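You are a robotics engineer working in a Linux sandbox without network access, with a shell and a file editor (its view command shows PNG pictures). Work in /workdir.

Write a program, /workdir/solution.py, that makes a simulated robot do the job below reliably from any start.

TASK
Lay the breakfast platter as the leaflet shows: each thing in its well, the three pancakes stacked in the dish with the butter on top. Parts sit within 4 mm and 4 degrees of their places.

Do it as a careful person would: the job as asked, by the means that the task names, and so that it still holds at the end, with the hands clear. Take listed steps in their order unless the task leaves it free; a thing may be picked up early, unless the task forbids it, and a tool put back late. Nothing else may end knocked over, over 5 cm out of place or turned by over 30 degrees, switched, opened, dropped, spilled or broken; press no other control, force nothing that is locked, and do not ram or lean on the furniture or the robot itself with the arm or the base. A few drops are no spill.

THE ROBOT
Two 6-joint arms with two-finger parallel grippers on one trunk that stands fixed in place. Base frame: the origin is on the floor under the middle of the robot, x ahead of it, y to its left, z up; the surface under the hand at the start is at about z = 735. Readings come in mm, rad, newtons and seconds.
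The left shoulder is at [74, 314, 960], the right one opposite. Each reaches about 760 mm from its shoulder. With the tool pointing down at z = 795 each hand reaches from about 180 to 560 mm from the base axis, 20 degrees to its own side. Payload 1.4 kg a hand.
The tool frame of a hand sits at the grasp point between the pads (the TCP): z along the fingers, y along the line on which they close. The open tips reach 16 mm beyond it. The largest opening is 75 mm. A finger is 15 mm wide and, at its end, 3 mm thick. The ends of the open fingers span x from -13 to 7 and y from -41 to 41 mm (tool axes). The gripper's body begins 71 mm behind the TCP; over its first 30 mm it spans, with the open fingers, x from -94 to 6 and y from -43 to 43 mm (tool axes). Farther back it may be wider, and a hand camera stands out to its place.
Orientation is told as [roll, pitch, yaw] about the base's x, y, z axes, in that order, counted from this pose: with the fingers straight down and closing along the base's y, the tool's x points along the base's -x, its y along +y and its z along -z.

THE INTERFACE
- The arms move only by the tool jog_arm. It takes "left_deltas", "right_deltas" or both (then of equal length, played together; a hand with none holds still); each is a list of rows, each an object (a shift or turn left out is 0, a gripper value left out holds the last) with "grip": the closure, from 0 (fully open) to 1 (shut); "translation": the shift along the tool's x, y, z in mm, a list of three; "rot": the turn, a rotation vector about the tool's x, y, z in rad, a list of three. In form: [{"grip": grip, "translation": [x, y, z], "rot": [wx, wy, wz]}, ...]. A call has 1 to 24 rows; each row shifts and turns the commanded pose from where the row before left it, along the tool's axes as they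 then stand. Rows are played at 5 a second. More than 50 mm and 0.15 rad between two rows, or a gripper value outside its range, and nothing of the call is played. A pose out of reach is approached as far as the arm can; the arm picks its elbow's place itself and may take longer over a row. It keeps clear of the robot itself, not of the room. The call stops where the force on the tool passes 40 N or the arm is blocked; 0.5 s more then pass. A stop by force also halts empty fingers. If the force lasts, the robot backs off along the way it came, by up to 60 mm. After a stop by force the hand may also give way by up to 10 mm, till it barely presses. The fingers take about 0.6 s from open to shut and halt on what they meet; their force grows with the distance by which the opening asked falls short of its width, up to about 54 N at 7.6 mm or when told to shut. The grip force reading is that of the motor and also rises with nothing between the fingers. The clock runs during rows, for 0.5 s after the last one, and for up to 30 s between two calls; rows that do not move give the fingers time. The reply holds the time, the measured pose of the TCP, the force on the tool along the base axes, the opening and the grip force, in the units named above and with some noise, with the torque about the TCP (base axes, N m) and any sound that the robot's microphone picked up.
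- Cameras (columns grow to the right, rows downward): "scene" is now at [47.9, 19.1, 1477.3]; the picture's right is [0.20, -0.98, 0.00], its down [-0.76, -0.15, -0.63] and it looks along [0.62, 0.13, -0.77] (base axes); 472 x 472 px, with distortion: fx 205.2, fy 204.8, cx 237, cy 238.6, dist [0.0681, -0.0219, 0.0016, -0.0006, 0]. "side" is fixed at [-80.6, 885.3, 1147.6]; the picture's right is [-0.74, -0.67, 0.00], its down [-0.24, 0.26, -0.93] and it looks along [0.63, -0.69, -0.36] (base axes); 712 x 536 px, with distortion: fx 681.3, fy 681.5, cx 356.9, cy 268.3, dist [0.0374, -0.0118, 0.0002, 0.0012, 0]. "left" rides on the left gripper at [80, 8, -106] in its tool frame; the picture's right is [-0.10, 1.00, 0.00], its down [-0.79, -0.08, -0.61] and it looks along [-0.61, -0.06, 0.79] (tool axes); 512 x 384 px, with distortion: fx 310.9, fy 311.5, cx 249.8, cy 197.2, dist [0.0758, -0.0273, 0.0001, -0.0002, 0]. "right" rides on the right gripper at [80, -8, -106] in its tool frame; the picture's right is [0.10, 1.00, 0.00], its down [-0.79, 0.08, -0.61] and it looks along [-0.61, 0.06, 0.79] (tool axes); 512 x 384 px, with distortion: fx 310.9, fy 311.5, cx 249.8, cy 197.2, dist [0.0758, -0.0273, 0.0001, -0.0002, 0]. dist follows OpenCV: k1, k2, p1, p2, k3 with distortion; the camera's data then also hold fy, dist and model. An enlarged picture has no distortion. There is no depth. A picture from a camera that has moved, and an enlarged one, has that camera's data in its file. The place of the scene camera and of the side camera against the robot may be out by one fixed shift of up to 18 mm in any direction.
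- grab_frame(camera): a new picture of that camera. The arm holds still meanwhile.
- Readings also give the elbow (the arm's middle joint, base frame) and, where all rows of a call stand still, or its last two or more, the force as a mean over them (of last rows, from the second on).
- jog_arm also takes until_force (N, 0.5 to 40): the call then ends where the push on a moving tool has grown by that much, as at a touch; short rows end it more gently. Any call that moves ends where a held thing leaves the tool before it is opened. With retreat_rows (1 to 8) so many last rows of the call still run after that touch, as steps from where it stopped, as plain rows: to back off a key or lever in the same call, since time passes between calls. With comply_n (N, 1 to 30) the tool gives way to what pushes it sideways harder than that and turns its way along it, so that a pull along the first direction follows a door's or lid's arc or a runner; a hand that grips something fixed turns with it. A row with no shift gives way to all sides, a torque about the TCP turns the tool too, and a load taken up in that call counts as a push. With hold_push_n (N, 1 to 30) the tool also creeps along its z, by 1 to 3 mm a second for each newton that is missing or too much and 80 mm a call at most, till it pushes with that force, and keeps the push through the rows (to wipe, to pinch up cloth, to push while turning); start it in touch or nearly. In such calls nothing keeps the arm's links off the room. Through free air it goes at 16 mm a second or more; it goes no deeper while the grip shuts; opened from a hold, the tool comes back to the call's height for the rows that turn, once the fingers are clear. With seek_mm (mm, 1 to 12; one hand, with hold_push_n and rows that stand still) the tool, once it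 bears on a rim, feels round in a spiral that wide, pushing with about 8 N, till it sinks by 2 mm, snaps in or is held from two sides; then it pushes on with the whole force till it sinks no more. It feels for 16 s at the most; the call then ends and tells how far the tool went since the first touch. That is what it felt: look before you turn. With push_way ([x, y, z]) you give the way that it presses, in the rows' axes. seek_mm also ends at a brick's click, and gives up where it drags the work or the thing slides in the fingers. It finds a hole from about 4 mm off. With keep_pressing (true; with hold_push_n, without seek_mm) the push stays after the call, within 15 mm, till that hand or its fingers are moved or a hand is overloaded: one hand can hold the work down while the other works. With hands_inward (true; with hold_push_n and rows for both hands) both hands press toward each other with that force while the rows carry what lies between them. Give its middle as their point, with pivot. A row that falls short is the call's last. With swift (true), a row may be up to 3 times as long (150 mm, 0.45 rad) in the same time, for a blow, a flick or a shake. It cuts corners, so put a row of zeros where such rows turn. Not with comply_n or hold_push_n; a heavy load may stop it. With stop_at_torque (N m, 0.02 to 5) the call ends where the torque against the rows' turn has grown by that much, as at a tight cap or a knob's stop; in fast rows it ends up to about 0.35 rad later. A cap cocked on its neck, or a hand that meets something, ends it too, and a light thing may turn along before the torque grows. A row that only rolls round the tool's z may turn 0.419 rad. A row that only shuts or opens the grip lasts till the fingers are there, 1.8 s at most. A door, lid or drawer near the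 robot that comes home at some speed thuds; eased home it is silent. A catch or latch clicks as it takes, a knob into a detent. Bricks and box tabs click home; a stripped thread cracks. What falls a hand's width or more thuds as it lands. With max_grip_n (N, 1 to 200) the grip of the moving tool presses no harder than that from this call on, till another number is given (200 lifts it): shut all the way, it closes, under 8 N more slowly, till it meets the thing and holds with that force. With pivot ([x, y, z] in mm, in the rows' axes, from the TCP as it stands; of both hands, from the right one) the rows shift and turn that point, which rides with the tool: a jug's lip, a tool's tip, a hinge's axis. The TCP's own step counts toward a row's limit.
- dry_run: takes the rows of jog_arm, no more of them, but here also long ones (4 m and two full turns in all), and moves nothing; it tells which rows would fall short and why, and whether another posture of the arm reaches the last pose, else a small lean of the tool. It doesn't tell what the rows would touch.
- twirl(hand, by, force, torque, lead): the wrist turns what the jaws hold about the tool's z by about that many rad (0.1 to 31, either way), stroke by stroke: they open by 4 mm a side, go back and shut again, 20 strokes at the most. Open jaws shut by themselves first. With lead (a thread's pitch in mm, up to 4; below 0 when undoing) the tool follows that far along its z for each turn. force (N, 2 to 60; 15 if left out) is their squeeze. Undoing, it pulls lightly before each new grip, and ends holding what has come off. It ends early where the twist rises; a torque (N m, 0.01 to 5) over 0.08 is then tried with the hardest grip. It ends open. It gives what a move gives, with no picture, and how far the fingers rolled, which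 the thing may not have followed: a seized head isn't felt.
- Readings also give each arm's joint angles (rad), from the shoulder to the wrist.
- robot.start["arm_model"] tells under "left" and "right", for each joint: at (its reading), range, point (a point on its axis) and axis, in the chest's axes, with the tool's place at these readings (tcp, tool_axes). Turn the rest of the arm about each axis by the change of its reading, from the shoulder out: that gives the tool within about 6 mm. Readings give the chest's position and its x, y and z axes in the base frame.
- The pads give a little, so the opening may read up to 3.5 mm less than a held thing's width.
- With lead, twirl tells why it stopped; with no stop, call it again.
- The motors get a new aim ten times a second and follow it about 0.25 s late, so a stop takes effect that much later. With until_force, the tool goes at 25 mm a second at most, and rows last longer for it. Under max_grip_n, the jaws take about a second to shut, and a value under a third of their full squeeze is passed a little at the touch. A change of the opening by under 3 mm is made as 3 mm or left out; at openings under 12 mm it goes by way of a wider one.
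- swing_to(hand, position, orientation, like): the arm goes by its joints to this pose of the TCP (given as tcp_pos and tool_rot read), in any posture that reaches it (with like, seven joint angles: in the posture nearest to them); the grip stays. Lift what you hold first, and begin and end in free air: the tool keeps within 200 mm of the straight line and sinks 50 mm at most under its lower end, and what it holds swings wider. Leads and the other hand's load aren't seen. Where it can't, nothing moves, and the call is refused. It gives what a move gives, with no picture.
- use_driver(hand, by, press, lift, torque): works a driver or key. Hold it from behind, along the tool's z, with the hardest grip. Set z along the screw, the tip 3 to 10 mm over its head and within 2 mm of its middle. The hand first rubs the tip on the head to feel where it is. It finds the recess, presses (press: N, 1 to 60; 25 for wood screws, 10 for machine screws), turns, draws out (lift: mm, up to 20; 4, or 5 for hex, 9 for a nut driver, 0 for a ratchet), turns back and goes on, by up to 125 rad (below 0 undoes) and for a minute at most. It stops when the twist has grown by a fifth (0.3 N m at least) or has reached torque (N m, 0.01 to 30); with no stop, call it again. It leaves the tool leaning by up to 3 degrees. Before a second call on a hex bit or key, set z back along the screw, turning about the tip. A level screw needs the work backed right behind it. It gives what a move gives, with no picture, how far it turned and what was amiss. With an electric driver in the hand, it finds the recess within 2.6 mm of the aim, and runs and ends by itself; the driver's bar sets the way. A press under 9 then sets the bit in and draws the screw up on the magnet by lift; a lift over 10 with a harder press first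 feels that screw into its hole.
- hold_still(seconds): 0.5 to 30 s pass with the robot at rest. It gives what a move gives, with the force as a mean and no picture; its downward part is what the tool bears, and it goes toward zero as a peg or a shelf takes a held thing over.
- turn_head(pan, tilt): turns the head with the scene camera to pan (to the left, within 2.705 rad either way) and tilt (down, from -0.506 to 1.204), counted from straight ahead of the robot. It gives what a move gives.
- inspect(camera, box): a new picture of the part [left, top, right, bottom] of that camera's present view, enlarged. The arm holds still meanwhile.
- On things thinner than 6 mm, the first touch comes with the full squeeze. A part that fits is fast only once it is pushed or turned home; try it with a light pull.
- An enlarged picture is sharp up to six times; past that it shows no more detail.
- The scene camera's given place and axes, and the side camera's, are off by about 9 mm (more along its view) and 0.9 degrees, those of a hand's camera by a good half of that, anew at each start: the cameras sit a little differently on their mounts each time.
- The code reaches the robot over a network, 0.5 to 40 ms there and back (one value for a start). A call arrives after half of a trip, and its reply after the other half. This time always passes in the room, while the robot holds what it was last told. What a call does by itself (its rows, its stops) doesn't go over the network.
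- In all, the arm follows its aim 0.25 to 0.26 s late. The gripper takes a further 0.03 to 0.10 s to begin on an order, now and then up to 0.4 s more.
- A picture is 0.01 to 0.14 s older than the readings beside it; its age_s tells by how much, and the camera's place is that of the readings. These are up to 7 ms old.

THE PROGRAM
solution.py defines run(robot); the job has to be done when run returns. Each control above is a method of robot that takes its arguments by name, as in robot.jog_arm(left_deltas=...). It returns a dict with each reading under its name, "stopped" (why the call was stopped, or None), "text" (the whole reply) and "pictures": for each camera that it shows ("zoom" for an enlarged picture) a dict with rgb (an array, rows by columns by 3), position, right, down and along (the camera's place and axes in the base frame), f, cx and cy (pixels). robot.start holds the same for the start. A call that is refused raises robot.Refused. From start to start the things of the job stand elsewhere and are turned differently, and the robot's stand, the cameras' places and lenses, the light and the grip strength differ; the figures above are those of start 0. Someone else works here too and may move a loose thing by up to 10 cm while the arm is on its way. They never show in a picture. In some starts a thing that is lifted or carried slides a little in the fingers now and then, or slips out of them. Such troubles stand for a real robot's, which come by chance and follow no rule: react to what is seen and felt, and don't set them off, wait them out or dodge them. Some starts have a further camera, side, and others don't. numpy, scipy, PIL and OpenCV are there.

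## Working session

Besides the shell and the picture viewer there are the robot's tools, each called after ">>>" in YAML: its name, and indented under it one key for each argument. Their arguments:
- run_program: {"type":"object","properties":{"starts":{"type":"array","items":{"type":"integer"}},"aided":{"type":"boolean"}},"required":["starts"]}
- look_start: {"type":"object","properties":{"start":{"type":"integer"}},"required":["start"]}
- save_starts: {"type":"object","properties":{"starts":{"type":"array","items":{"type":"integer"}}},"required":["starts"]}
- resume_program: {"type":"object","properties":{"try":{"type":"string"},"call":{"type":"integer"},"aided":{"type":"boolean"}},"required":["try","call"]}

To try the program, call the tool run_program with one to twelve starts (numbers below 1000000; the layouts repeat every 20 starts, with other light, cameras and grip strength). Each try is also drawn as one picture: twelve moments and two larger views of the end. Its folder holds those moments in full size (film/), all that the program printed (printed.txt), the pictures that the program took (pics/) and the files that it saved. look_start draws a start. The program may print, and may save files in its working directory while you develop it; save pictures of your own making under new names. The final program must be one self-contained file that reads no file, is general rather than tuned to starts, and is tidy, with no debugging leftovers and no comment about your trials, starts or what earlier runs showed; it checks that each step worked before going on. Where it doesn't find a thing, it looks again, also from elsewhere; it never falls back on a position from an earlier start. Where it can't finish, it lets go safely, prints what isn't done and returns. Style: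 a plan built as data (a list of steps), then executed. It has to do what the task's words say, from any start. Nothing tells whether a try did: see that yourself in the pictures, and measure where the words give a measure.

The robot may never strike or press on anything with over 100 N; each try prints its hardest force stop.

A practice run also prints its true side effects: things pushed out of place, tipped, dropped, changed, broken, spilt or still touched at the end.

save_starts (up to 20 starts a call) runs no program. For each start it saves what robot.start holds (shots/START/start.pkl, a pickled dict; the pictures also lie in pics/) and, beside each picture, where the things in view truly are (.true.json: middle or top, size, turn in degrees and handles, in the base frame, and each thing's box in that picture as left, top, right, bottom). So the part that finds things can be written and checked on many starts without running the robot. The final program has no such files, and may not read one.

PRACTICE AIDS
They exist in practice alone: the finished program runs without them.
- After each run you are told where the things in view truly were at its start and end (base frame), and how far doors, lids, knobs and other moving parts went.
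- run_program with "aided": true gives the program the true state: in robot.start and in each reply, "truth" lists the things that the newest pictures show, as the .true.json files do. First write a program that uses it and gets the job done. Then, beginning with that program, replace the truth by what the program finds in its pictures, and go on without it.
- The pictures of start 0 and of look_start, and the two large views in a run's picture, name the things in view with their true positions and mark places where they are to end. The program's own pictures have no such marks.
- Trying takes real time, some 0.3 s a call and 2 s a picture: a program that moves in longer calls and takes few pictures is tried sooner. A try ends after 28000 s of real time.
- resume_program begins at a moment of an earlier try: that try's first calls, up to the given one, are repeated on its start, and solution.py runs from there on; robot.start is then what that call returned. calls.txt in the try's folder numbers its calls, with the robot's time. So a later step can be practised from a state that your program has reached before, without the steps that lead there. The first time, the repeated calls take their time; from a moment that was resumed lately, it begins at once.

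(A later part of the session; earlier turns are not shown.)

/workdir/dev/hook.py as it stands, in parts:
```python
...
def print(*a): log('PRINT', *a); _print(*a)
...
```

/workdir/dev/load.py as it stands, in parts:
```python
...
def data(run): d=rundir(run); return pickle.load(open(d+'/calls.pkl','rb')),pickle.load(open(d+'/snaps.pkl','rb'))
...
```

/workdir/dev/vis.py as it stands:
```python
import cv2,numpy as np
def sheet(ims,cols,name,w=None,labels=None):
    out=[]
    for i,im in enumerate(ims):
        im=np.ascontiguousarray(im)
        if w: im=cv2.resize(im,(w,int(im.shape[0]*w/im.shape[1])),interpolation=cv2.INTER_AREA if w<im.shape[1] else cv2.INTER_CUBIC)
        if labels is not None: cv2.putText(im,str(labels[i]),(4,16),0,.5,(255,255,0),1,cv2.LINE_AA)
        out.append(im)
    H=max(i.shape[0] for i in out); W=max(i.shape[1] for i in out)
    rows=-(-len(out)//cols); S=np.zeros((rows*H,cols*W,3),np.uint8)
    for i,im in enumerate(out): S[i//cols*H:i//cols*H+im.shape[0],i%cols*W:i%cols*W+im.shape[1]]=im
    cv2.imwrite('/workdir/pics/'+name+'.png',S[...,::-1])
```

View /workdir/runs/019_start1/film.png

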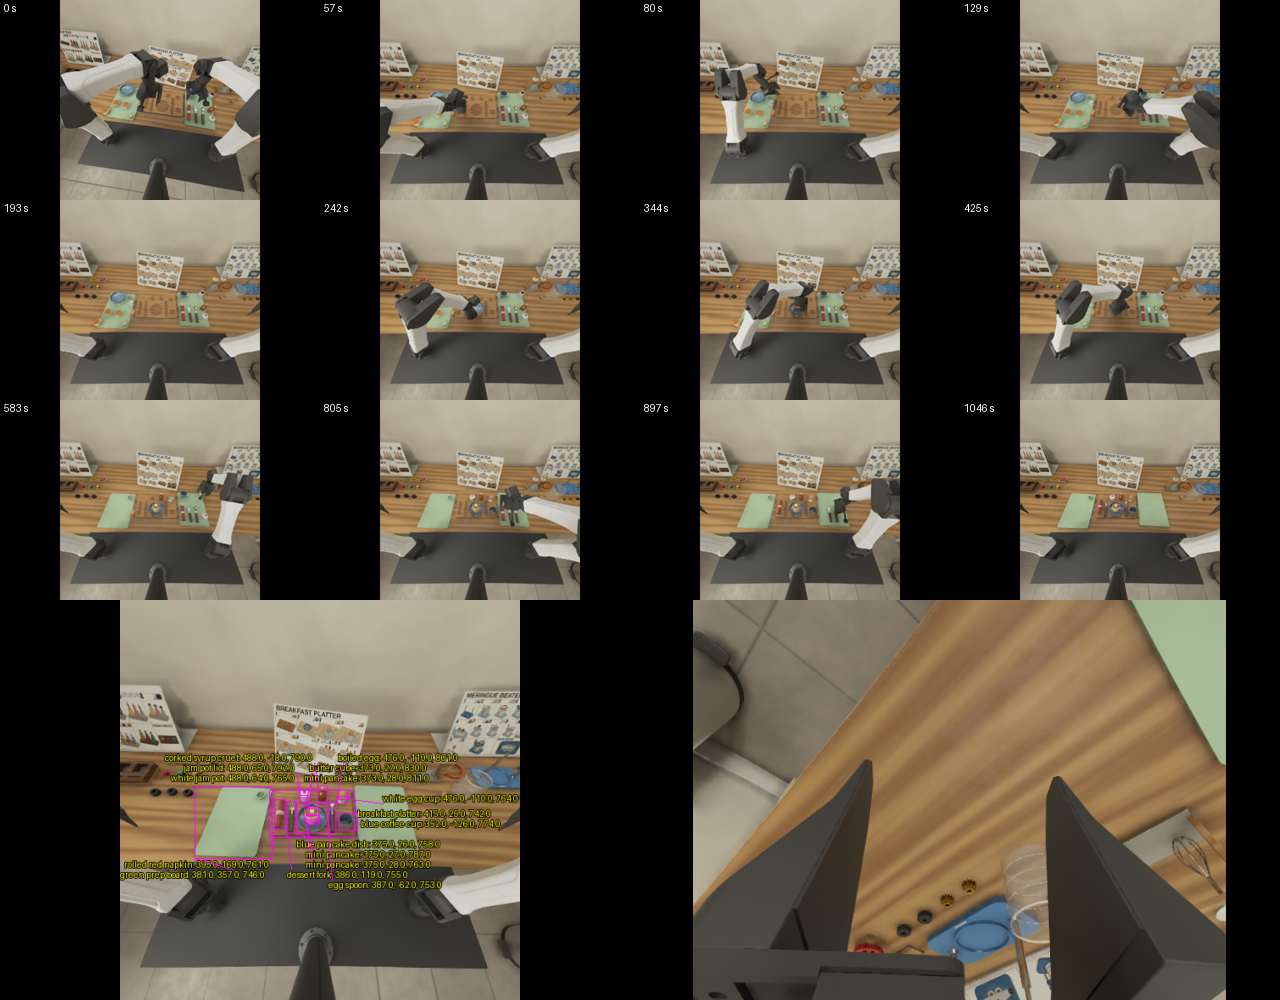

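```bash
cd /workdir; cat dev/load.py; ls runs/019_start1; cat dev/hook.py dev/snap.py; cat runs/019_start1/log.txt | cut -c1-200 | tail -n +30 | head -150
```

```text
"""state(run, call, name) -> (job, args) as they were when that method was entered"""
import sys,pickle,glob,zlib,io,cv2,numpy as np,functools
sys.path.insert(0,'/workdir/dev')
import sol
from sol import *
import vis
np.set_printoptions(precision=2,suppress=True,linewidth=220)
def rundir(run): return glob.glob(f'/workdir/runs/{run}*' if '_' not in run else f'/workdir/runs/{run.replace("_","_start")}')[0]
@functools.lru_cache(4)
def data(run): d=rundir(run); return pickle.load(open(d+'/calls.pkl','rb')),pickle.load(open(d+'/snaps.pkl','rb'))
def pic(run,i):
    p=list(data(run)[0][1][i-1][2]['pictures'].values())[0]; return dict(p,rgb=cv2.imdecode(p['rgb'],1))
@functools.lru_cache(30)
def rawview(run,i,cam):
    if cam=='scene' : return mosaic([View(pic(run,j),'scene') for j in range(i-5,i+1)])
    return View(pic(run,i),cam)
def unpack(run,blob):
    import copy; seen={}
    class U(pickle.Unpickler):
        def persistent_load(s,p):
            if p[0]=='robot': return None
            if p[0]=='class': return getattr(sol,p[1])
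            if p[1] not in seen:
                v=copy.copy(rawview(run,p[2],p[3])); v.idx=p[2]; v.pose,v.slack,v.blockers=p[4:7]; seen[p[1]]=v
            return seen[p[1]]
    s,a,k=U(io.BytesIO(zlib.decompress(blob))).load(); return s,a
def state(run,call,name,nth=0): return unpack(run,[b for i,n,b in data(run)[1] if i==call and n==name][nth])
def states(run,name): return [(i,functools.partial(unpack,run,b)) for i,n,b in data(run)[1] if n==name]
def crop(view,items,centre=None,half=70,size=320,hiding=()):
    """enlarged crop with outlines: items = [(shape,T,colour)]"""
    c=items[0][1][:3,3] if centre is None else centre
    uv=view.project(c); r=half/view.mm_per_pixel(c); k=size/(2*r)
    im=cv2.warpAffine(np.ascontiguousarray(view.rgb).astype(np.uint8),np.array([[k,0,size/2-k*uv[0]],[0,k,size/2-k*uv[1]]]),(size,size),flags=cv2.INTER_CUBIC)
    for shape,T,col in items:
        pts=outline(shape,T,view,hiding or view.blockers,120)[0]
        for p in (view.project(pts)-uv)*k+size/2: cv2.circle(im,(int(p[0]*4),int(p[1]*4)),4,col,-1,cv2.LINE_AA,2)
    return im
def fmt(a):
    if isinstance(a,Thing): return a.kind
    if isinstance(a,Fit): return 'p%s z%s g%.2f m%s s%s c%.2f'%(a.pose[:3,3].round(1),a.pose[:3,2],a.grade,np.array(a.match),np.array(a.sight),a.closeness)
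    if isinstance(a,(float,np.floating)): return '%.2f'%a
    if isinstance(a,tuple): return ' '.join(map(fmt,a))
    return str(a)
def verbose(): sol.log=lambda *a: print(*map(fmt,a))
calls.pkl
calls.txt
film
film.png
log.txt
pics
printed.txt
snaps.pkl
solution.py


# ---- dev hook
import pickle, time, traceback, sys
np.set_printoptions(precision=1, suppress=True, linewidth=220)
CALLS = []; LINES = []; REPLAY = False
def fmt(a):
    if isinstance(a, Thing): return a.kind
    if isinstance(a, Fit): return 'p%s z%s g%.2f m%s s%s' % (a.pose[:3, 3], np.array2string(a.pose[:3, 2], precision=2), a.grade, ','.join('%.2f' % x for x in a.match), ','.join('%.2f' % x for x in a.sight))
    if isinstance(a, (float, np.floating)): return '%.2f' % a
    if isinstance(a, tuple): return ' '.join(map(fmt, a))
    return str(a)
def log(*a): LINES.append('[%d] ' % len(CALLS) + ' '.join(map(fmt, a)))
_print = print
def print(*a): log('PRINT', *a); _print(*a)
class Spy:
    def __init__(s, robot): s.r = robot; s.start = robot.start; s.Refused = robot.Refused
    def __getattr__(s, name):
        def call(**k):
            try: r = getattr(s.r, name)(**k)
            except s.r.Refused as e: CALLS.append((name, k, {'refused': str(e)})); raise
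            d = dict(r); d['pictures'] = {c: dict(p, rgb=cv2.imencode('.png', np.ascontiguousarray(p['rgb']))[1]) for c, p in (r.get('pictures') or {}).items()}
            CALLS.append((name, k, d)); return r
        return call
_run = run
def run(robot):
    t0 = time.time()
    try: _run(Spy(robot))
    except Exception: log(traceback.format_exc()); _print(traceback.format_exc()[-900:])
    log('end', 'real %.0f' % (time.time() - t0))
    if not REPLAY:
        pickle.dump((dict(robot.start), CALLS), open('calls.pkl', 'wb')); open('log.txt', 'w').write('\n'.join(LINES) + '\n')

# ---- dev snapshots
import zlib
SNAPS = []
_vinit = View.__init__
def _vi(s, p, c): _vinit(s, p, c); s.idx = len(CALLS)
View.__init__ = _vi
import io
class _P(pickle.Pickler):
    def persistent_id(s, o):
        if isinstance(o, Spy): return ('robot',)
        if isinstance(o, View): return ('view', id(o), o.idx, o.camera, o.pose, o.slack, o.blockers)
        if isinstance(o, type) and o.__name__ in ('Job', 'Arm', 'ArmModel', 'World', 'Thing', 'Step', 'Move', 'Fit'): return ('class', o.__name__)
def _wrap(cls, name):
    f = getattr(cls, name)
    def g(s, *a, **k):
        b = io.BytesIO(); _P(b).dump((s, a, k)); SNAPS.append((len(CALLS), name, zlib.compress(b.getvalue(), 1)))
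        return f(s, *a, **k)
    setattr(cls, name, g)
for _n in ('measure', 'measure_held', 'spot', 'anchor', 'pick', 'approach', 'deliver', 'survey'):
    if hasattr(Job, _n): _wrap(Job, _n)
_run2 = run
def run(robot):
    try: _run2(robot)
    finally:
        if not REPLAY: pickle.dump(SNAPS, open('snaps.pkl', 'wb'))
[58] cal right [-0.9 -0.1 -0.1]
[60] cal right [-0.4 -0.4  0.9]
[63] cal right [-0.4  0.9  0.5]
[65] cal right [ 0.2 -0.6 -1. ]
[69] cal right [ 0.6 -0.4 -1. ]
[72] measure dish p[480.3 396.9 756.7] z[-0. -0.  1.] g0.97 m0.97,0.97 s1.00,0.67
[80] pick dish left 0.12 True tilt 6.04 open 25.60 miss [-0.5  0.5  1. ] opening 3.60 57.90
[84] anchor [-0.4 -0.3 -0. ] [0. 0. 0.]
[84] held dish p[345.5  40.7 793.2] z[0.05 0.01 1.  ] g0.76 m0.76 s0.50 [-1.  -0.3 -0.1] [ 0.3 -1.6  0.5]
[86] anchor [0.1 0.  0.2] [-0.  0.  0.]
[86] held dish p[355.7  36.8 767.9] z[-0.03 -0.03  1.  ] g1.00 m1.00 s0.55 [-3.6 -0.  -0.1] [ 0.1  2.  -0.1]
[91] above [ 0.4  0.3 -0.2]
[93] down [-0.5  1.1 -3.3]
[99] above [ 0.2  0.1 -0. ]
[101] down [-1.9  1.3 -3.6]
[107] above [ 0.2 -0.   0.4]
[109] down [ 0.6  0.2 -0.6]
[111] opened 16 [ 5.9 -5.3  2.5]
[114] anchor [ 1.8  1.2 -0.3] [0.  0.  0.2]
[114]   free p[357.   36.7 758.5] z[-0.    0.01  1.  ] g0.94 m0.94 s0.88
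[114]   seat p[357.1  36.8 758.6] z[-0.  0.  1.] g0.94 m0.94 s0.89
[114] measure dish p[357.1  36.8 758.6] z[-0.  0.  1.] g0.94 m0.94 s0.89
[114] error dish [ 0.7 -0.7  0.1] 0.34
[116] measure pancake p[318.9 354.6 754.8] z[ 0.01 -0.01  1.  ] g0.90 m0.93,0.88 s1.00,1.00
[124] pick pancake left -1.10 True tilt 0.85 open 75.00 miss [ 0.7  0.4 -0.8] opening 49.60 2.30
[127] anchor [-0.1 -0.7  0.1] [-0. -0. -0.]
[127] held pancake p[354.6  33.3 793.5] z[0.02 0.01 1.  ] g0.92 m0.92 s0.90 [0.1 0.1 0.3] [1.1 0.4 0.2]
[129] anchor [ 0.5  1.1 -0.1] [-0. -0.  0.]
[129] held pancake p[359.   34.3 773.3] z[0.   0.01 1.  ] g0.92 m0.92 s0.89 [-0.1 -0.   0.1] [ 0.6 -0.2  0.1]
[131] above [-0.2 -0.3 -0. ]
[132] down [ 1.2 -1.2 -0.7]
[134] opened 16 [-0.6 -0.5 -0. ]
[137] anchor [-0.5 -1.3  0.6] [-0.1 -0.  -0. ]
[137]   free p[356.7  39.7 763.2] z[0.01 0.   1.  ] g0.90 m0.90 s1.00
[137]   seat p[356.9  39.6 763. ] z[0. 0. 1.] g0.89 m0.89 s1.00
[137] measure pancake p[356.9  39.6 763. ] z[0. 0. 1.] g0.89 m0.89 s1.00
[137] error pancake [0.4 2.1 0. ] 0.03
[140] measure pancake p[330.3 445.8 755. ] z[0.01 0.01 1.  ] g0.92 m0.96,0.88 s1.00,1.00
[150] pick pancake left -1.09 True tilt 0.82 open 75.00 miss [0.5 0.5 0.2] opening 49.20 2.80
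[155] anchor [ 0.2 -1.3 -0.2] [-0.1 -0.  -0. ]
[155] held pancake p[358.2  40.4 820.6] z[-0.   -0.01  1.  ] g0.78 m0.78 s0.90 [ 0.3  0.6 -0.4] [ 0.4 -0.  -0.1]
[157] anchor [-0.4  0.3  0.3] [0.  0.  0.1]
[157] held pancake p[361.1  31.4 799.3] z[-0.02  0.01  1.  ] g0.89 m0.89 s0.91 [ 0.5  0.1 -0.4] [ 0.3  0.8 -0.1]
[161] above [ 0.1 -0.5  0.9]
[162] down [ 1.2 -0.5 -0.3]
[164] opened 16 [-0.7 -0.5 -0. ]
[167] anchor [ 0.4  0.7 -0. ] [ 0.  0. -0.]
[167]   free p[355.3  41.5 789.2] z[-0.02 -0.06  1.  ] g0.91 m0.91 s1.00
[167]   seat p[354.3  40.1 787.1] z[0. 0. 1.] g0.87 m0.87 s1.00
[167] measure pancake p[354.3  40.1 787.1] z[0. 0. 1.] g0.87 m0.87 s1.00
[167] error pancake [-2.2  2.6  0.1] 0.01
[169] anchor [ 0.2  0.2 -0. ] [0.  0.  0.1]
[169]   free p[354.   40.4 787.5] z[-0.  0.  1.] g0.89 m0.84,0.94 s1.00,1.00
[169]   seat p[354.   40.4 787.2] z[-0.  0.  1.] g0.88 m0.84,0.92 s1.00,1.00
[169] measure pancake p[354.   40.4 787.2] z[-0.  0.  1.] g0.88 m0.84,0.92 s1.00,1.00
[177] pick pancake left -1.08 True tilt 0.01 open 75.00 miss [-0.3  0.4 -0.6] opening 50.50 2.60
[180] anchor [-0.1 -0.7  0.3] [-0.  0.  0.]
[180] held pancake p[358.6  37.  821.5] z[-0.02  0.01  1.  ] g0.85 m0.85 s0.89 [-0.7  0.5  0.1] [-0.5  0.7 -0. ]
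[182] anchor [ 0.5  0.8 -0.1] [-0.   0.   0.1]
[182] held pancake p[356.7  36.4 795.7] z[-0.    0.01  1.  ] g0.85 m0.85 s0.89 [-0.1  0.1 -0. ] [-0.4 -0.2 -0.1]
[185] above [-0.4 -0.1  0.3]
[186] down [ 0.4  0.9 -0. ]
[188] opened 16 [-0.  -0.1 -0.1]
[191] anchor [-0.2 -0.8 -0.2] [-0. -0. -0.]
[191]   free p[357.3  38.2 788.9] z[0.01 0.06 1.  ] g0.91 m0.91 s1.00
[191]   seat p[356.9  38.4 787.1] z[0. 0. 1.] g0.86 m0.86 s1.00
[191] measure pancake p[356.9  38.4 787.1] z[0. 0. 1.] g0.86 m0.86 s1.00
[191] error pancake [0.4 0.9 0.1] 0.02
[194] measure pancake p[245.1 499.8 756.3] z[0.02 0.37 0.93] g0.94 m0.98,0.89 s1.00,1.00
[201] pick pancake left -0.77 True tilt 7.81 open 75.00 miss [ 0.8 -0.2  0.8] opening 47.70 4.00
[206] anchor [-0.4 -1.1  0.2] [0.  0.  0.1]
[206] held pancake p[355.   36.7 845.5] z[0.02 0.   1.  ] g0.88 m0.88 s0.91 [-0.   0.5 -0.5] [ 0.3 -0.8 -0.2]
[208] anchor [-1.  -0.3 -0. ] [-0. -0. -0.]
[208] held pancake p[357.8  37.3 819.8] z[-0. -0.  1.] g0.88 m0.88 s0.91 [0.1 0.2 0.1] [-0.3  0.3 -0.2]
[216] above [ 0.6 -0.2  2.4]
[217] down [ 0.9 -0.2 -1. ]
[219] opened 16 [ 0.  -0.  -0.1]
[222] anchor [ 1.4  0.2 -0.2] [-0. -0.  0.]
[222]   free p[353.9  37.3 812.4] z[-0.02 -0.03  1.  ] g0.91 m0.91 s1.00
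[222]   seat p[352.9  36.2 811. ] z[-0. -0.  1.] g0.81 m0.81 s1.00
[222] measure pancake p[352.9  36.2 811. ] z[-0. -0.  1.] g0.81 m0.81 s1.00
[222] error pancake [-3.6 -1.3 -0. ] 0.02
[224] anchor [-0.4 -0.5  0.4] [0.  0.  0.1]
[224]   free p[353.3  37.2 813.3] z[ 0.01 -0.06  1.  ] g0.86 m0.84,0.88 s1.00,1.00
[224]   seat p[352.7  36.2 811. ] z[-0. -0.  1.] g0.81 m0.78,0.84 s1.00,1.00
[224] measure pancake p[352.7  36.2 811. ] z[-0. -0.  1.] g0.81 m0.78,0.84 s1.00,1.00
[232] pick pancake left -1.12 True tilt 0.03 open 75.00 miss [-0.3  0.1 -0.2] opening 48.10 4.40
[235] anchor [ 1.1 -1.2  0.4] [-0.1 -0.  -0. ]
[235] held pancake p[357.4  39.1 842.9] z[-0.02 -0.01  1.  ] g0.76 m0.76 s0.91 [0.6 0.4 0.2] [0.3 1.2 0. ]
[237] anchor [-1.4  0.7 -0.5] [0.  0.  0.1]
[237] held pancake p[362.1  33.8 823. ] z[-0.04 -0.01  1.  ] g0.90 m0.90 s0.90 [ 1.  -0.2 -0. ] [ 0.4  1.8 -0.1]
[243] above [0.4 0.1 0.7]
[244] down [ 0.5 -2.1  1.8]
[246] opened 16 [0.2 0.  0.1]
[249] anchor [ 0.9 -0.4  0. ] [-0.1  0.  -0. ]
[249]   free p[355.7  40.3 813.3] z[-0.   -0.06  1.  ] g0.84 m0.84 s1.00
[249]   seat p[354.6  38.9 811. ] z[0. 0. 1.] g0.76 m0.76 s1.00
[249] measure pancake p[354.6  38.9 811. ] z[0. 0. 1.] g0.76 m0.76 s1.00
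[249] error pancake [-1.8  1.4  0. ] 0.01
[251] measure butter p[228.9 284.2 750.6] z[0. 0. 1.] g1.00 m1.00,1.00 s1.00,1.00
[258] pick butter left -1.15 True tilt 0.16 open 44.20 miss [ 0.1 -0.2 -0.7] opening 19.00 7.00
[261] anchor [-0.7 -1.   0.3] [ 0.  -0.  -0.1]
[261] held butter p[356.8  38.  865.5] z[-0.  0.  1.] g0.95 m0.95 s0.57 [0.2 1.3 0.4] [-0.1  0.2  0.2]
[263] anchor [-0.   0.2 -0.1] [ 0. -0.  0.]
[263] held butter p[357.8  37.5 840.9] z[-0.  0.  1.] g0.97 m0.97 s0.58 [ 0.2  0.3 -0.2] [-0.1 -0.   0.1]
[265] above [-0.2 -0.4  0.6]
[266] down [-0.8 -0.3  0. ]
[268] opened 16 [ 0.2  0.2 -0.1]
[271] anchor [ 0.3 -0.2  0.4] [-0. -0. -0.]
[271]   free p[355.5  38.5 831.1] z[-0. -0.  1.] g0.77 m0.77 s1.00
[271]   seat p[355.4  38.2 830.4] z[-0. -0.  1.] g0.74 m0.74 s1.00
[271] measure butter p[355.4  38.2 830.4] z[-0. -0.  1.] g0.74 m0.74 s1.00
[271] error butter [-1.   0.7  0.1] 0.67
[273] measure egg cup p[415.  261.7 762.4] z[-0.    0.01  1.  ] g0.84 m0.84,0.85 s1.00,0.98
[282] pick egg cup left 0.72 True tilt 35.32 open 64.00 miss [0.7 0.5 0.9] opening 40.50 28.80
[286] anchor [-0.8 -0.7  0.4] [-0.1  0.  -0. ]
[286] held egg cup p[457.8 -95.9 794.8] z[-0.    0.01  1.  ] g0.89 m0.89 s0.96 [-0.2  0.4  0.1] [ 0.1 -0.4 -0. ]
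[288] anchor [ 0.1 -0.2 -0. ] [-0.1  0.  -0. ]
[288] held egg cup p[458.  -95.5 776.8] z[ 0. -0.  1.] g0.91 m0.91 s0.96 [-0. -0.  0.] [-0.  0.  0.]
[291] above [-0.1  0.5  0.9]
[293] down [ 0.5 -0.7 -0.8]
[295] opened 16 [0.9 0.4 0.6]
[298] anchor [0.1 0.1 0.3] [-0. -0.  0.]
[298]   free p[457.2 -97.9 764. ] z[-0.01  0.    1.  ] g0.86 m0.86 s1.00
[298]   seat p[457.  -97.8 764.1] z[-0.  0.  1.] g0.88 m0.88 s1.00
[298] measure egg cup p[457.  -97.8 764.1] z[-0.  0.  1.] g0.88 m0.88 s1.00
[298] error egg cup [-0.7  0.3  0.1] 0.35
[302] measure cruet p[ 369.9 -374.1  788.2] z[0. 0. 1.] g0.83 m0.83,0.83 s1.00,1.00
[309] pick cruet right -0.42 True tilt 21.03 open 63.60 miss [ 0.1 -0.8  0.6] opening 41.20 28.30
[312] anchor [-1.   0.6  0. ] [-0.1 -0.   0.1]
[312] held cruet p[468.3  -2.  817.3] z[-0.01 -0.02  1.  ] g0.81 m0.81 s0.71 [-0.4  0.7  0.3] [-0.1 -1.1  0. ]
[314] anchor [ 0.6 -0.5  0. ] [0.1 0.  0. ]
[314] held cruet p[472.9  -4.3 802.7] z[-0.  0.  1.] g0.76 m0.76 s0.72 [0.  0.2 0.2] [-0.1  0.5  0. ]
[322] above [0.9 0.9 2. ]
[324] down [-0.5  1.1 -0.5]
[326] opened 16 [-0.6  0.7  0.2]
[329] anchor [ 0.4 -0.9 -0.3] [ 0.  0. -0.]
[329]   free p[470.1  -5.1 789.3] z[-0.01  0.    1.  ] g0.92 m0.92 s0.91
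[329]   seat p[469.6  -5.6 789.9] z[-0.  0.  1.] g0.94 m0.94 s0.90
[329] measure cruet p[469.6  -5.6 789.9] z[-0.  0.  1.] g0.94 m0.94 s0.90
[329] error cruet [-0.6 -0.5 -0.1] 0.40
[332] measure pot p[ 525.4 -402.6  763.5] z[ 0.07 -0.05  1.  ] g0.85 m0.87,0.83 s1.00,1.00
[339] pick pot right 0.30 True tilt 23.03 open 68.00 miss [0.  0.8 0.3] opening 45.20 27.80
[342] anchor [-0.3  0.4  0.1] [-0. -0.  0.]
[342] held pot p[468.4  74.4 797.2] z[-0.03 -0.06  1.  ] g0.82 m0.82 s0.83 [-1.   0.7 -0.4] [ 0.3 -4.9 -0.2]
[344] anchor [ 0.  -0.3 -0. ] [-0. -0.  0.]
[344] held pot p[477.7  74.9 781. ] z[-0.02 -0.    1.  ] g0.79 m0.79 s0.84 [ 0.1  0.1 -0.1] [ 0.1  0.2 -0. ]
[352] above [ 1.6 -2.6 -0.5]
[354] down [ 4.8 -0.8 -5.6]
[362] above [-0.1 -0.1 -0.9]
```

```bash
cd /workdir/dev; python - <<'E'
from load import *
(start,calls),snaps=data('019_1')
for n,k,d in calls[::-1]:
    if 'truth' in d:
        print(n,len(d['truth'])); 
        for t in d['truth']: print(t)
        break
print([ (i+1,n) for i,(n,k,d) in enumerate(calls) if 'truth' not in d][:30])
E
cat ../runs/019_start1/log.txt | cut -c1-200 | tail -n +180
```

```text
jog_arm 16
{'name': 'breakfast platter', 'centre': [415.0, 25.0, 742.0], 'size': [360.0, 230.0, 15.0], 'yaw': -90.0, 'tilt': 0, 'foot_top_z': [735.0, 750.0]}
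{'name': 'blue pancake dish', 'centre': [375.0, 26.0, 758.0], 'size': [132.0, 132.0, 27.0], 'yaw': 166.0, 'tilt': 0, 'foot_top_z': [745.0, 772.0]}
{'name': 'mini pancake', 'centre': [375.0, 27.0, 787.0], 'size': [55.0, 55.0, 24.0], 'yaw': -19.0, 'tilt': 0, 'foot_top_z': [775.0, 799.0]}
{'name': 'mini pancake', 'centre': [375.0, 28.0, 763.0], 'size': [55.0, 55.0, 24.0], 'yaw': -7.0, 'tilt': 0, 'foot_top_z': [751.0, 775.0]}
{'name': 'mini pancake', 'centre': [373.0, 28.0, 811.0], 'size': [55.0, 55.0, 24.0], 'yaw': 45.0, 'tilt': 0, 'foot_top_z': [799.0, 823.0]}
{'name': 'butter cube', 'centre': [373.0, 27.0, 830.0], 'size': [22.0, 22.0, 15.0], 'yaw': 90.0, 'tilt': 0, 'foot_top_z': [823.0, 838.0]}
{'name': 'white egg cup', 'centre': [476.0, -110.0, 764.0], 'size': [42.0, 42.0, 38.0], 'yaw': 127.0, 'tilt': 0, 'foot_top_z': [745.0, 783.0]}
{'name': 'boiled egg', 'centre': [476.0, -110.0, 801.0], 'size': [43.0, 43.0, 54.0], 'yaw': 110.0, 'tilt': 1, 'foot_top_z': [773.0, 829.0]}
{'name': 'blue coffee cup', 'centre': [352.0, -126.0, 774.0], 'size': [79.0, 59.0, 59.0], 'yaw': -90.0, 'tilt': 0, 'foot_top_z': [745.0, 804.0]}
{'name': 'corked syrup cruet', 'centre': [488.0, -18.0, 790.0], 'size': [42.0, 42.0, 90.0], 'yaw': 102.0, 'tilt': 0, 'foot_top_z': [745.0, 835.0]}
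{'name': 'white jam pot', 'centre': [488.0, 64.0, 765.0], 'size': [46.0, 46.0, 40.0], 'yaw': 42.0, 'tilt': 0, 'foot_top_z': [745.0, 785.0]}
{'name': 'jam pot lid', 'centre': [488.0, 65.0, 792.0], 'size': [48.0, 48.0, 27.0], 'yaw': -168.0, 'tilt': 0, 'foot_top_z': [779.0, 806.0]}
{'name': 'rolled red napkin', 'centre': [395.0, 169.0, 761.0], 'size': [32.0, 130.0, 32.0], 'yaw': -90.0, 'tilt': 0, 'foot_top_z': [745.0, 777.0]}
{'name': 'dessert fork', 'centre': [386.0, 119.0, 755.0], 'size': [20.0, 152.0, 16.0], 'yaw': -91.0, 'tilt': 15, 'foot_top_z': [745.0, 766.0]}
{'name': 'egg spoon', 'centre': [387.0, -62.0, 753.0], 'size': [28.0, 152.0, 16.0], 'yaw': -90.0, 'tilt': 0, 'foot_top_z': [745.0, 761.0]}
{'name': 'green prep board', 'centre': [381.0, 357.0, 746.0], 'size': [240.0, 330.0, 22.0], 'yaw': -93.0, 'tilt': 0, 'foot_top_z': [735.0, 757.0]}
[]
[363] down [ 2.4  2.1 -0.7]
[365] opened 16 [ 0.1 -0.  -0. ]
[368] anchor [-0.4 -0.7  0.2] [0. 0. 0.]
[368]   free p[469.   75.6 765.6] z[0.01 0.03 1.  ] g0.98 m0.98 s1.00
[368]   seat p[469.3  76.7 764.9] z[0. 0. 1.] g0.98 m0.98 s1.00
[368] measure pot p[469.3  76.7 764.9] z[0. 0. 1.] g0.98 m0.98 s1.00
[368] error pot [-1.3 -0.2 -0. ] 0.40
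[373] anchor [-0.4 -0.2 -0.5] [0. 0. 0.]
[373] measure egg p[322.7 235.  764.2] z[-0.04 -0.62  0.78] g0.99 m1.00,0.98 s1.00,1.00
[377] anchor [0.3 0.3 0.3] [ 0.  0. -0.]
[377] measure egg p[322.8 233.1 764. ] z[-0.03 -0.65  0.76] g0.99 m1.00,0.97,1.00 s1.00,1.00,1.00
[380] anchor [ 0.2 -0.1  0.3] [-0.  0.  0.]
[380] measure egg p[321.9 233.7 764. ] z[-0.03 -0.65  0.76] g0.99 m0.98,1.00,1.00 s1.00,1.00,1.00
[382] measure egg p[322.8 233.4 764.4] z[-0.03 -0.66  0.75] g0.98 m1.00,1.00,0.94 s1.00,1.00,1.00
[389] pick egg left -0.01 True tilt 6.31 open 64.60 miss [ 0.6 -0.4 -1. ] opening 41.80 7.50
[392] anchor [-0.2 -0.4  0.1] [-0.  0.  0.]
[392] held egg p[457.4 -90.8 826.2] z[ 0.01 -0.    1.  ] g1.00 m1.00 s0.81 [-0.6  0.4  1.3] [ 0.1 -0.7 -0.1]
[394] anchor [-0.1 -0.4  0.3] [-0.  0. -0.]
[394] held egg p[462.  -99.6 814.7] z[-0.01  0.02  1.  ] g1.00 m1.00 s0.79 [-0.5 -0.   0.6] [ 0.1  0.2 -0.1]
[396] above [ 0.3 -0.4  0.4]
[397] down [-0.2  0.2 -2.4]
[399] opened 16 [0.5 0.6 0.5]
[402]   free p[459.8 -99.4 800.2] z[ 0.67 -0.51  0.54] g0.95 m0.95 s0.96
[402]   seat p[459.8 -99.4 800.3] z[ 0.67 -0.51  0.54] g0.94 m0.94 s0.98
[402] measure egg p[459.8 -99.4 800.3] z[ 0.67 -0.51  0.54] g0.94 m0.94 s0.98
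[404] anchor [-0.3 -0.4  0.9] [-0.  0. -0.]
[404]   free p[456.6 -98.  801.1] z[0.01 0.   1.  ] g0.96 m0.96,0.96 s0.89,0.89
[404]   seat p[456.4 -98.4 800.7] z[ 0.01 -0.    1.  ] g0.96 m0.95,0.96 s0.89,0.91
[404] measure egg p[456.4 -98.4 800.7] z[ 0.01 -0.    1.  ] g0.96 m0.95,0.96 s0.89,0.91
[409] anchor [-0.6 -0.4 -0.1] [-0.2 -0.   0. ]
[409]   free p[456.6 -97.5 801.9] z[0.02 0.01 1.  ] g0.96 m0.95,0.96,0.96 s0.88,0.91,1.00
[409]   seat p[456.5 -96.8 800.8] z[0.01 0.02 1.  ] g0.95 m0.94,0.97,0.94 s0.87,0.91,1.00
[409] measure egg p[456.5 -96.8 800.8] z[0.01 0.02 1.  ] g0.95 m0.94,0.97,0.94 s0.87,0.91,1.00
[409] error egg [-1.2  1.2  0.5] 1.48
[412] measure lid p[ 301.3 -380.1  757.2] z[0.01 0.02 1.  ] g0.98 m1.00,0.96 s1.00,1.00
[420] pick lid right 0.29 True tilt 28.68 open 36.60 miss [-0.4 -0.7 -0. ] opening 14.10 28.50
[423] anchor [-0.  -0.2  0.6] [ 0. -0.  0.]
[423] held lid p[468.3  76.9 828.7] z[-0.01 -0.01  1.  ] g0.93 m0.93 s0.73 [-0.5  0.7 -0.3] [-0.3 -0.2  0.1]
[425] anchor [-0.6  0.3 -0.1] [-0. -0.  0.]
[425] held lid p[471.2  79.4 811.5] z[-0.01 -0.02  1.  ] g0.97 m0.97 s0.74 [ 0.1  0.1 -0. ] [-0.1 -0.7  0.1]
[433] above [-1.8  1.6  3.7]
[434] down [-1.4  0.5 -0.4]
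[436] opened 16 [ 0.   0.1 -0.1]
[439] anchor [ 0.8 -1.6 -0.3] [-0.  0. -0.]
[439]   free p[470.7  77.6 793.2] z[0.04 0.04 1.  ] g0.90 m0.90 s1.00
[439]   seat p[470.6  77.6 792.2] z[0. 0. 1.] g0.77 m0.77 s1.00
[439] measure lid p[470.7  77.6 793.2] z[0.04 0.04 1.  ] g0.90 m0.90 s1.00
[439] error lid [0.  0.7 0.9] 3.20
[441] measure cup p[ 501.  -214.7  773.1] z[-0.  0.  1.] g0.91 m0.91,0.91 s1.00,1.00
[448] pick cup right -1.09 True tilt 6.97 open 75.00 miss [-0.8 -0.7  0.1] opening 57.60 28.10
[451] anchor [-0.3  0.2  0.2] [-0. -0. -0.]
[451] held cup p[ 333.  -101.3  807.5] z[ 0.   -0.01  1.  ] g0.87 m0.87 s0.95 [1.4 0.7 0.1] [-0.   0.1  0. ]
[453] anchor [ 0.2 -0.5 -0.1] [ 0.  -0.  -0.1]
[453] held cup p[ 333.8 -103.8  789. ] z[-0.01  0.    1.  ] g0.88 m0.88 s0.95 [ 0.3  0.1 -0.2] [-0.   0.1  0.2]
[454] above [0.1 0.2 0.2]
[455] down [ 1.5  0.5 -0.7]
[457] opened 16 [-0.2  0.5  0.3]
[460] anchor [ 0.6  0.6 -0.1] [ 0. -0.  0.]
[460]   free p[ 332.2 -103.   775. ] z[ 0. -0.  1.] g0.90 m0.90 s0.98
[460]   seat p[ 332.2 -102.7  774.5] z[ 0. -0.  1.] g0.90 m0.90 s0.98
[460] measure cup p[ 332.2 -102.7  774.5] z[ 0. -0.  1.] g0.90 m0.90 s0.98
[460] error cup [-1.5 -0.4  0.1] 9.13
[462] anchor [-0.1  0.  -0.2] [ 0. -0.  0.]
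[462]   free p[ 332.4 -103.1  775.3] z[-0. -0.  1.] g0.92 m0.91,0.92 s0.98,1.00
[462]   seat p[ 332.2 -102.7  774.5] z[-0.  0.  1.] g0.95 m0.97,0.93 s0.98,1.00
[462] measure cup p[ 332.2 -102.7  774.5] z[-0.  0.  1.] g0.95 m0.97,0.93 s0.98,1.00
[462] error cup [-1.4 -0.3  0.1] 0.42
[465] measure napkin p[ 322.5 -192.1  760.2] z[ 1.   -0.04 -0.01] g0.80 m0.70,0.91 s1.00,0.85
[474] pick napkin right 2.30 True tilt 31.26 open 54.00 miss [-0.2  0.1  0.2] opening 31.50 11.00
[477] anchor [ 0.2  0.9 -0.7] [-0.   0.   0.1]
[477] held napkin p[371.3 182.8 798.8] z[ 1.  0. -0.] g0.92 m0.92 s0.91 [ 0.5  1.  -0.3] [-0.1 -0.   0.2]
[479] anchor [-0.4 -0.8  0.6] [ 0.  0. -0.]
[479] held napkin p[384.7 186.3 773.3] z[ 1.   -0.01  0.01] g0.91 m0.91 s0.93 [ 0.1  0.1 -0.2] [-0.1  0.1 -0.1]
[487] above [1.4 2.2 3. ]
[488] down [ 0.7  0.1 -2.9]
[490] opened 16 [-0.1 -0.7  0.8]
[493] platter? [np.float32(0.5437844)] [np.float32(0.15588926)] [109.9   4.4   0. ]
[493]   free p[373.3 181.  765. ] z[ 1.   -0.   -0.02] g0.88 m0.88 s0.78
[493]   seat p[377.6 182.  761.4] z[ 1.   -0.01 -0.  ] g0.78 m0.78 s0.79
[493] measure napkin p[373.3 181.  765. ] z[ 1.   -0.   -0.02] g0.88 m0.88 s0.78
[493] error napkin [-3.9 -2.4  3.7] 1.41
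[497] anchor [-0.  -0.5  0. ] [ 0. -0. -0.]
[497]   free p[375.2 182.3 764.3] z[ 1.   -0.01 -0.02] g0.90 m0.88,0.92 s0.78,1.00
[497]   seat p[377.1 182.  761.4] z[ 1.   -0.01 -0.  ] g0.90 m0.88,0.93 s0.79,1.00
[497] measure napkin p[377.1 182.  761.4] z[ 1.   -0.01 -0.  ] g0.90 m0.88,0.93 s0.79,1.00
[497] error napkin [-0.1 -1.4  0.1] 0.03
[500] measure spoon p[ 317.1 -307.8  751.1] z[-0.01  0.    1.  ] g0.97 m0.96,0.99 s1.00,0.84
[507] pick spoon right 8.95 True tilt 8.33 open 41.20 miss [-0.4  0.9  0.6] opening 19.40 28.00
[508] PRINT spoon: the spoon cannot be put there the way it is held
[511] held spoon p[ 315.9 -308.2  778.1] z[-0.01  0.    1.  ] g0.97 m0.97 s0.67 [ 0.3  0.6 -0.2] [ 0.  -0.4 -0.1]
[520] above [-2.7  0.8 -0.7]
[522] down [-0.6 -0.2 -0.6]
[524] opened 16 [0. 0. 0.]
[527] measure spoon p[ 318.2 -306.7  751.4] z[-0.01  0.    1.  ] g1.00 m1.00 s0.79
[527] error spoon [ -49.8 -256.1   -1.5] 3.60
[529] measure spoon p[ 318.1 -306.9  751.4] z[-0.01 -0.01  1.  ] g0.99 m0.99,0.99 s0.80,0.81
[538] pick spoon right 11.46 True tilt 8.64 open 41.20 miss [ 0.7  0.8 -0. ] opening 19.20 27.70
[541] anchor [-0.1  0.8  0.1] [-0.   0.  -0.1]
[541] held spoon p[372.4 -51.6 790.3] z[-0.02  0.    1.  ] g0.87 m0.87 s0.67 [ 0.   0.3 -0.3] [ 0.2 -0.4 -0.5]
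[543] held spoon p[367.9 -50.  767.1] z[-0. -0.  1.] g0.84 m0.84 s0.66 [ 0.2 -0.1 -0.2] [ 0.3 -0.1  0.1]
[545] above [ 0.2 -0.1  0.1]
[546] down [0.1 0.2 0.9]
[548] opened 6 [0.2 1.7 0.3]
[551] anchor [ 1.  -0.7  0.3] [ 0. -0. -0.]
[551]   free p[364.5 -50.9 759.6] z[0.01 0.01 1.  ] g0.83 m0.83 s0.83
[551]   seat p[368.6 -51.  752.9] z[-0. -0.  1.] g0.79 m0.79 s0.84
[551] measure spoon p[368.6 -51.  752.9] z[-0. -0.  1.] g0.79 m0.79 s0.84
[551] error spoon [ 0.6 -0.4 -0. ] 0.14
[553] measure fork p[ 319.8 -253.4  750.6] z[ 0. -0.  1.] g0.98 m0.99,0.97 s1.00,0.85
[560] pick fork right 1.45 True tilt 19.96 open 41.20 miss [ 0.6  0.1 -0.4] opening 19.20 27.90
[564] platter? [np.float32(0.5147053)] [np.float32(0.13481481)] [ 36.2 112.5   0.3]
[564] held fork p[365.9 130.8 791.7] z[0. 0. 1.] g0.93 m0.93 s0.79 [ 0.2  0.5 -0.5] [ 0.2  0.2 -0.1]
[566] anchor [ 0.1  0.7 -0.1] [-0. -0. -0.]
[566] held fork p[370.9 134.5 770.2] z[-0.01 -0.01  1.  ] g0.93 m0.93 s0.79 [-0.   0.1 -0.2] [ 0.2 -0.1 -0.1]
[574] above [ 0.9 -2.3  1.9]
[576] down [ 0.5 -1.6 -3.1]
[578] opened 16 [ 0.5 -0.3  0. ]
[581] anchor [-0.3  1.3  0. ] [0. 0. 0.]
[581]   free p[365.1 130.  758.1] z[0.01 0.01 1.  ] g0.59 m0.59 s0.86
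[581]   seat p[370.3 132.7 752.9] z[-0. -0.  1.] g0.58 m0.58 s0.88
[581] measure fork p[370.3 132.7 752.9] z[-0. -0.  1.] g0.58 m0.58 s0.88
[581] error fork [1.3 2.3 0. ] 2.04
[589] anchor [-0.2  0.   0.1] [-0. -0. -0.]
[589] confirm butter p[355.4  39.5 830.4] z[-0.  0.  1.] g0.93 m0.93 s1.00 [0.1 1.3 0. ] -0.59
[589] confirm pancake p[354.9  41.1 811.1] z[-0. -0.  1.] g0.74 m0.74 s1.00 [0.2 2.2 0. ] -0.29
[589] confirm egg p[455.9 -97.3 800.9] z[0.02 0.02 1.  ] g0.75 m0.75 s1.00 [-0.6 -0.5  0. ] -0.44
[589] confirm lid p[471.1  77.  793.2] z[0.04 0.04 1.  ] g0.89 m0.89 s1.00 [ 0.4 -0.6  0. ] -0.56
[589] confirm cruet p[469.6  -6.2 789.9] z[-0.  0.  1.] g0.79 m0.79 s1.00 [ 0.1 -0.5 -0. ] -0.00
[589] confirm pancake p[357.7  38.9 787.1] z[0. 0. 1.] g0.65 m0.68 s0.29 [ 0.8  0.5 -0. ] 0.16
[589] confirm cup p[ 332.7 -103.3  774.6] z[-0.  0.  1.] g0.97 m0.97 s1.00 [ 0.5 -0.6  0. ] 1.17
[589] confirm pot p[471.9  75.2 764.9] z[0. 0. 1.] g0.94 m0.94 s0.33 [ 2.5 -1.5  0. ] 0.01
[591] anchor [-0.9  0.1  0.4] [0. 0. 0.]
[591] measure pot p[458.   69.7 826.9] z[-0.83 -0.51  0.24] g0.21 m0.21 s1.00
[591] confirm egg cup p[457.4 -97.1 764.1] z[-0.  0.  1.] g0.79 m0.79 s0.39 [0.3 0.7 0. ] -0.05
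[591] confirm pancake p[356.6  40.9 763. ] z[ 0. -0.  1.] g0.74 m0.87 s0.38 [-0.2  1.3  0. ] -0.10
[591] confirm napkin p[377.3 182.9 761.4] z[ 1.   -0.01 -0.  ] g0.95 m0.95 s1.00 [ 0.2  1.  -0. ] 0.01
[591] confirm dish p[356.8  38.5 758.6] z[-0.  0.  1.] g0.91 m0.91 s0.99 [-0.3  1.7  0. ] 2.00
[591] confirm fork p[369.1 132.1 752.9] z[0. 0. 1.] g0.87 m0.87 s1.00 [-1.2 -0.6 -0. ] 1.04
[591] confirm spoon p[368.  -50.4 752.9] z[ 0. -0.  1.] g0.78 m0.78 s1.00 [-0.6  0.6 -0. ] 0.37
[591] PRINT pot: no way to move the lid
[600] anchor [-0.2 -0.   0.1] [-0. -0. -0.]
[600] confirm butter p[355.4  39.5 830.4] z[-0.  0.  1.] g0.93 m0.93 s1.00 [0.  1.3 0. ] -0.53
[600] confirm pot p[458.8  73.2 827. ] z[-0.83 -0.5   0.24] g0.07 m0.19 s1.00 [0.9 3.5 0. ] -0.48
[602] anchor [-1.  -0.4  0.6] [-0.  0. -0.]
[602] measure pot p[475.3  78.1 830.1] z[ 0.98 -0.    0.2 ] g0.61 m0.61 s1.00
[602] confirm pancake p[354.9  41.1 811.1] z[-0. -0.  1.] g0.73 m0.73 s1.00 [0.3 2.1 0. ] -0.23
[602] confirm egg p[455.8 -97.3 800.9] z[0.02 0.02 1.  ] g0.72 m0.72 s1.00 [-0.7 -0.5  0. ] -0.44
[602] confirm lid p[471.1  76.7 793.2] z[0.04 0.04 1.  ] g1.00 m1.00 s0.49 [ 0.4 -0.9  0. ] -0.26
[602] confirm cruet p[469.6  -6.2 789.9] z[-0.  0.  1.] g0.88 m0.88 s1.00 [ 0.  -0.5 -0. ] -0.04
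[602] confirm pancake p[357.7  38.9 787.1] z[0. 0. 1.] g0.64 m0.67 s0.29 [ 0.8  0.5 -0. ] -0.01
[602] confirm cup p[ 332.7 -103.3  774.6] z[-0.  0.  1.] g0.97 m0.97 s1.00 [ 0.5 -0.5  0. ] 1.08
[602] confirm egg cup p[457.4 -97.1 764.1] z[-0.  0.  1.] g0.79 m0.79 s0.39 [0.3 0.8 0. ] -0.04
[602] confirm pancake p[356.6  40.8 763. ] z[ 0. -0.  1.] g0.76 m0.88 s0.38 [-0.2  1.3  0. ] -0.07
[602] confirm napkin p[377.2 182.9 761.4] z[ 1.   -0.01 -0.  ] g0.96 m0.96 s1.00 [ 0.1  1.  -0. ] 0.01
[602] confirm dish p[356.8  38.5 758.6] z[-0.  0.  1.] g0.91 m0.91 s0.99 [-0.3  1.7  0. ] 1.99
[602] confirm fork p[369.  132.1 752.9] z[0. 0. 1.] g0.87 m0.87 s1.00 [-1.3 -0.6 -0. ] 1.03
[602] confirm spoon p[368.  -49.8 752.9] z[ 0. -0.  1.] g0.75 m0.75 s1.00 [-0.6  1.2 -0. ] -0.26
[602] PRINT pot: no way to move the lid
[611] anchor [-0.2 -0.   0.1] [-0. -0. -0.]
[611] confirm butter p[355.4  39.6 830.4] z[-0.  0.  1.] g0.93 m0.93 s1.00 [0.1 1.4 0. ] -0.54
[611] confirm pot p[470.6  76.1 830.1] z[0.98 0.   0.2 ] g0.08 m0.13 s1.00 [-4.7 -1.9 -0. ] 0.38
[614] anchor [ 0.  -1.4  0.1] [-0. -0.  0.]
[614] measure pot p[481.3  73.8 829.7] z[ 0.99 -0.    0.13] g0.62 m0.62 s1.00
[614] confirm pancake p[354.9  41.1 811.1] z[-0. -0.  1.] g0.76 m0.76 s1.00 [0.3 2.1 0. ] -0.36
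[614] confirm egg p[455.9 -97.4 800.9] z[0.02 0.02 1.  ] g0.77 m0.77 s1.00 [-0.6 -0.6  0. ] -0.41
[614] confirm lid p[471.1  76.8 793.2] z[0.04 0.04 1.  ] g1.00 m1.00 s0.56 [ 0.5 -0.8  0. ] -0.35
[614] confirm cruet p[469.7  -6.1 789.9] z[-0.  0.  1.] g0.80 m0.80 s1.00 [ 0.1 -0.5 -0. ] -0.05
[614] confirm pancake p[357.7  38.9 787.1] z[0. 0. 1.] g0.64 m0.67 s0.29 [ 0.8  0.5 -0. ] 0.07
[614] confirm cup p[ 332.7 -103.3  774.6] z[-0.  0.  1.] g0.97 m0.97 s1.00 [ 0.5 -0.6  0. ] 1.11
[614] confirm egg cup p[457.3 -97.1 764.1] z[-0.  0.  1.] g0.79 m0.79 s0.39 [0.3 0.7 0. ] -0.05
[614] confirm pancake p[356.6  40.8 763. ] z[ 0. -0.  1.] g0.75 m0.87 s0.38 [-0.2  1.3  0. ] -0.01
[614] confirm napkin p[377.3 182.9 761.4] z[ 1.   -0.01 -0.  ] g0.96 m0.96 s1.00 [ 0.2  1.  -0. ] 0.00
[614] confirm dish p[356.8  38.5 758.6] z[-0.  0.  1.] g0.92 m0.92 s0.99 [-0.3  1.7 -0. ] 2.18
[614] confirm fork p[369.  132.2 752.9] z[0. 0. 1.] g0.88 m0.88 s1.00 [-1.2 -0.6 -0. ] 1.00
[614] confirm spoon p[368.  -50.3 752.9] z[ 0. -0.  1.] g0.80 m0.80 s1.00 [-0.6  0.8 -0. ] 0.16
[618] PRINT Not in its place: pot
[618] end real 1233
```

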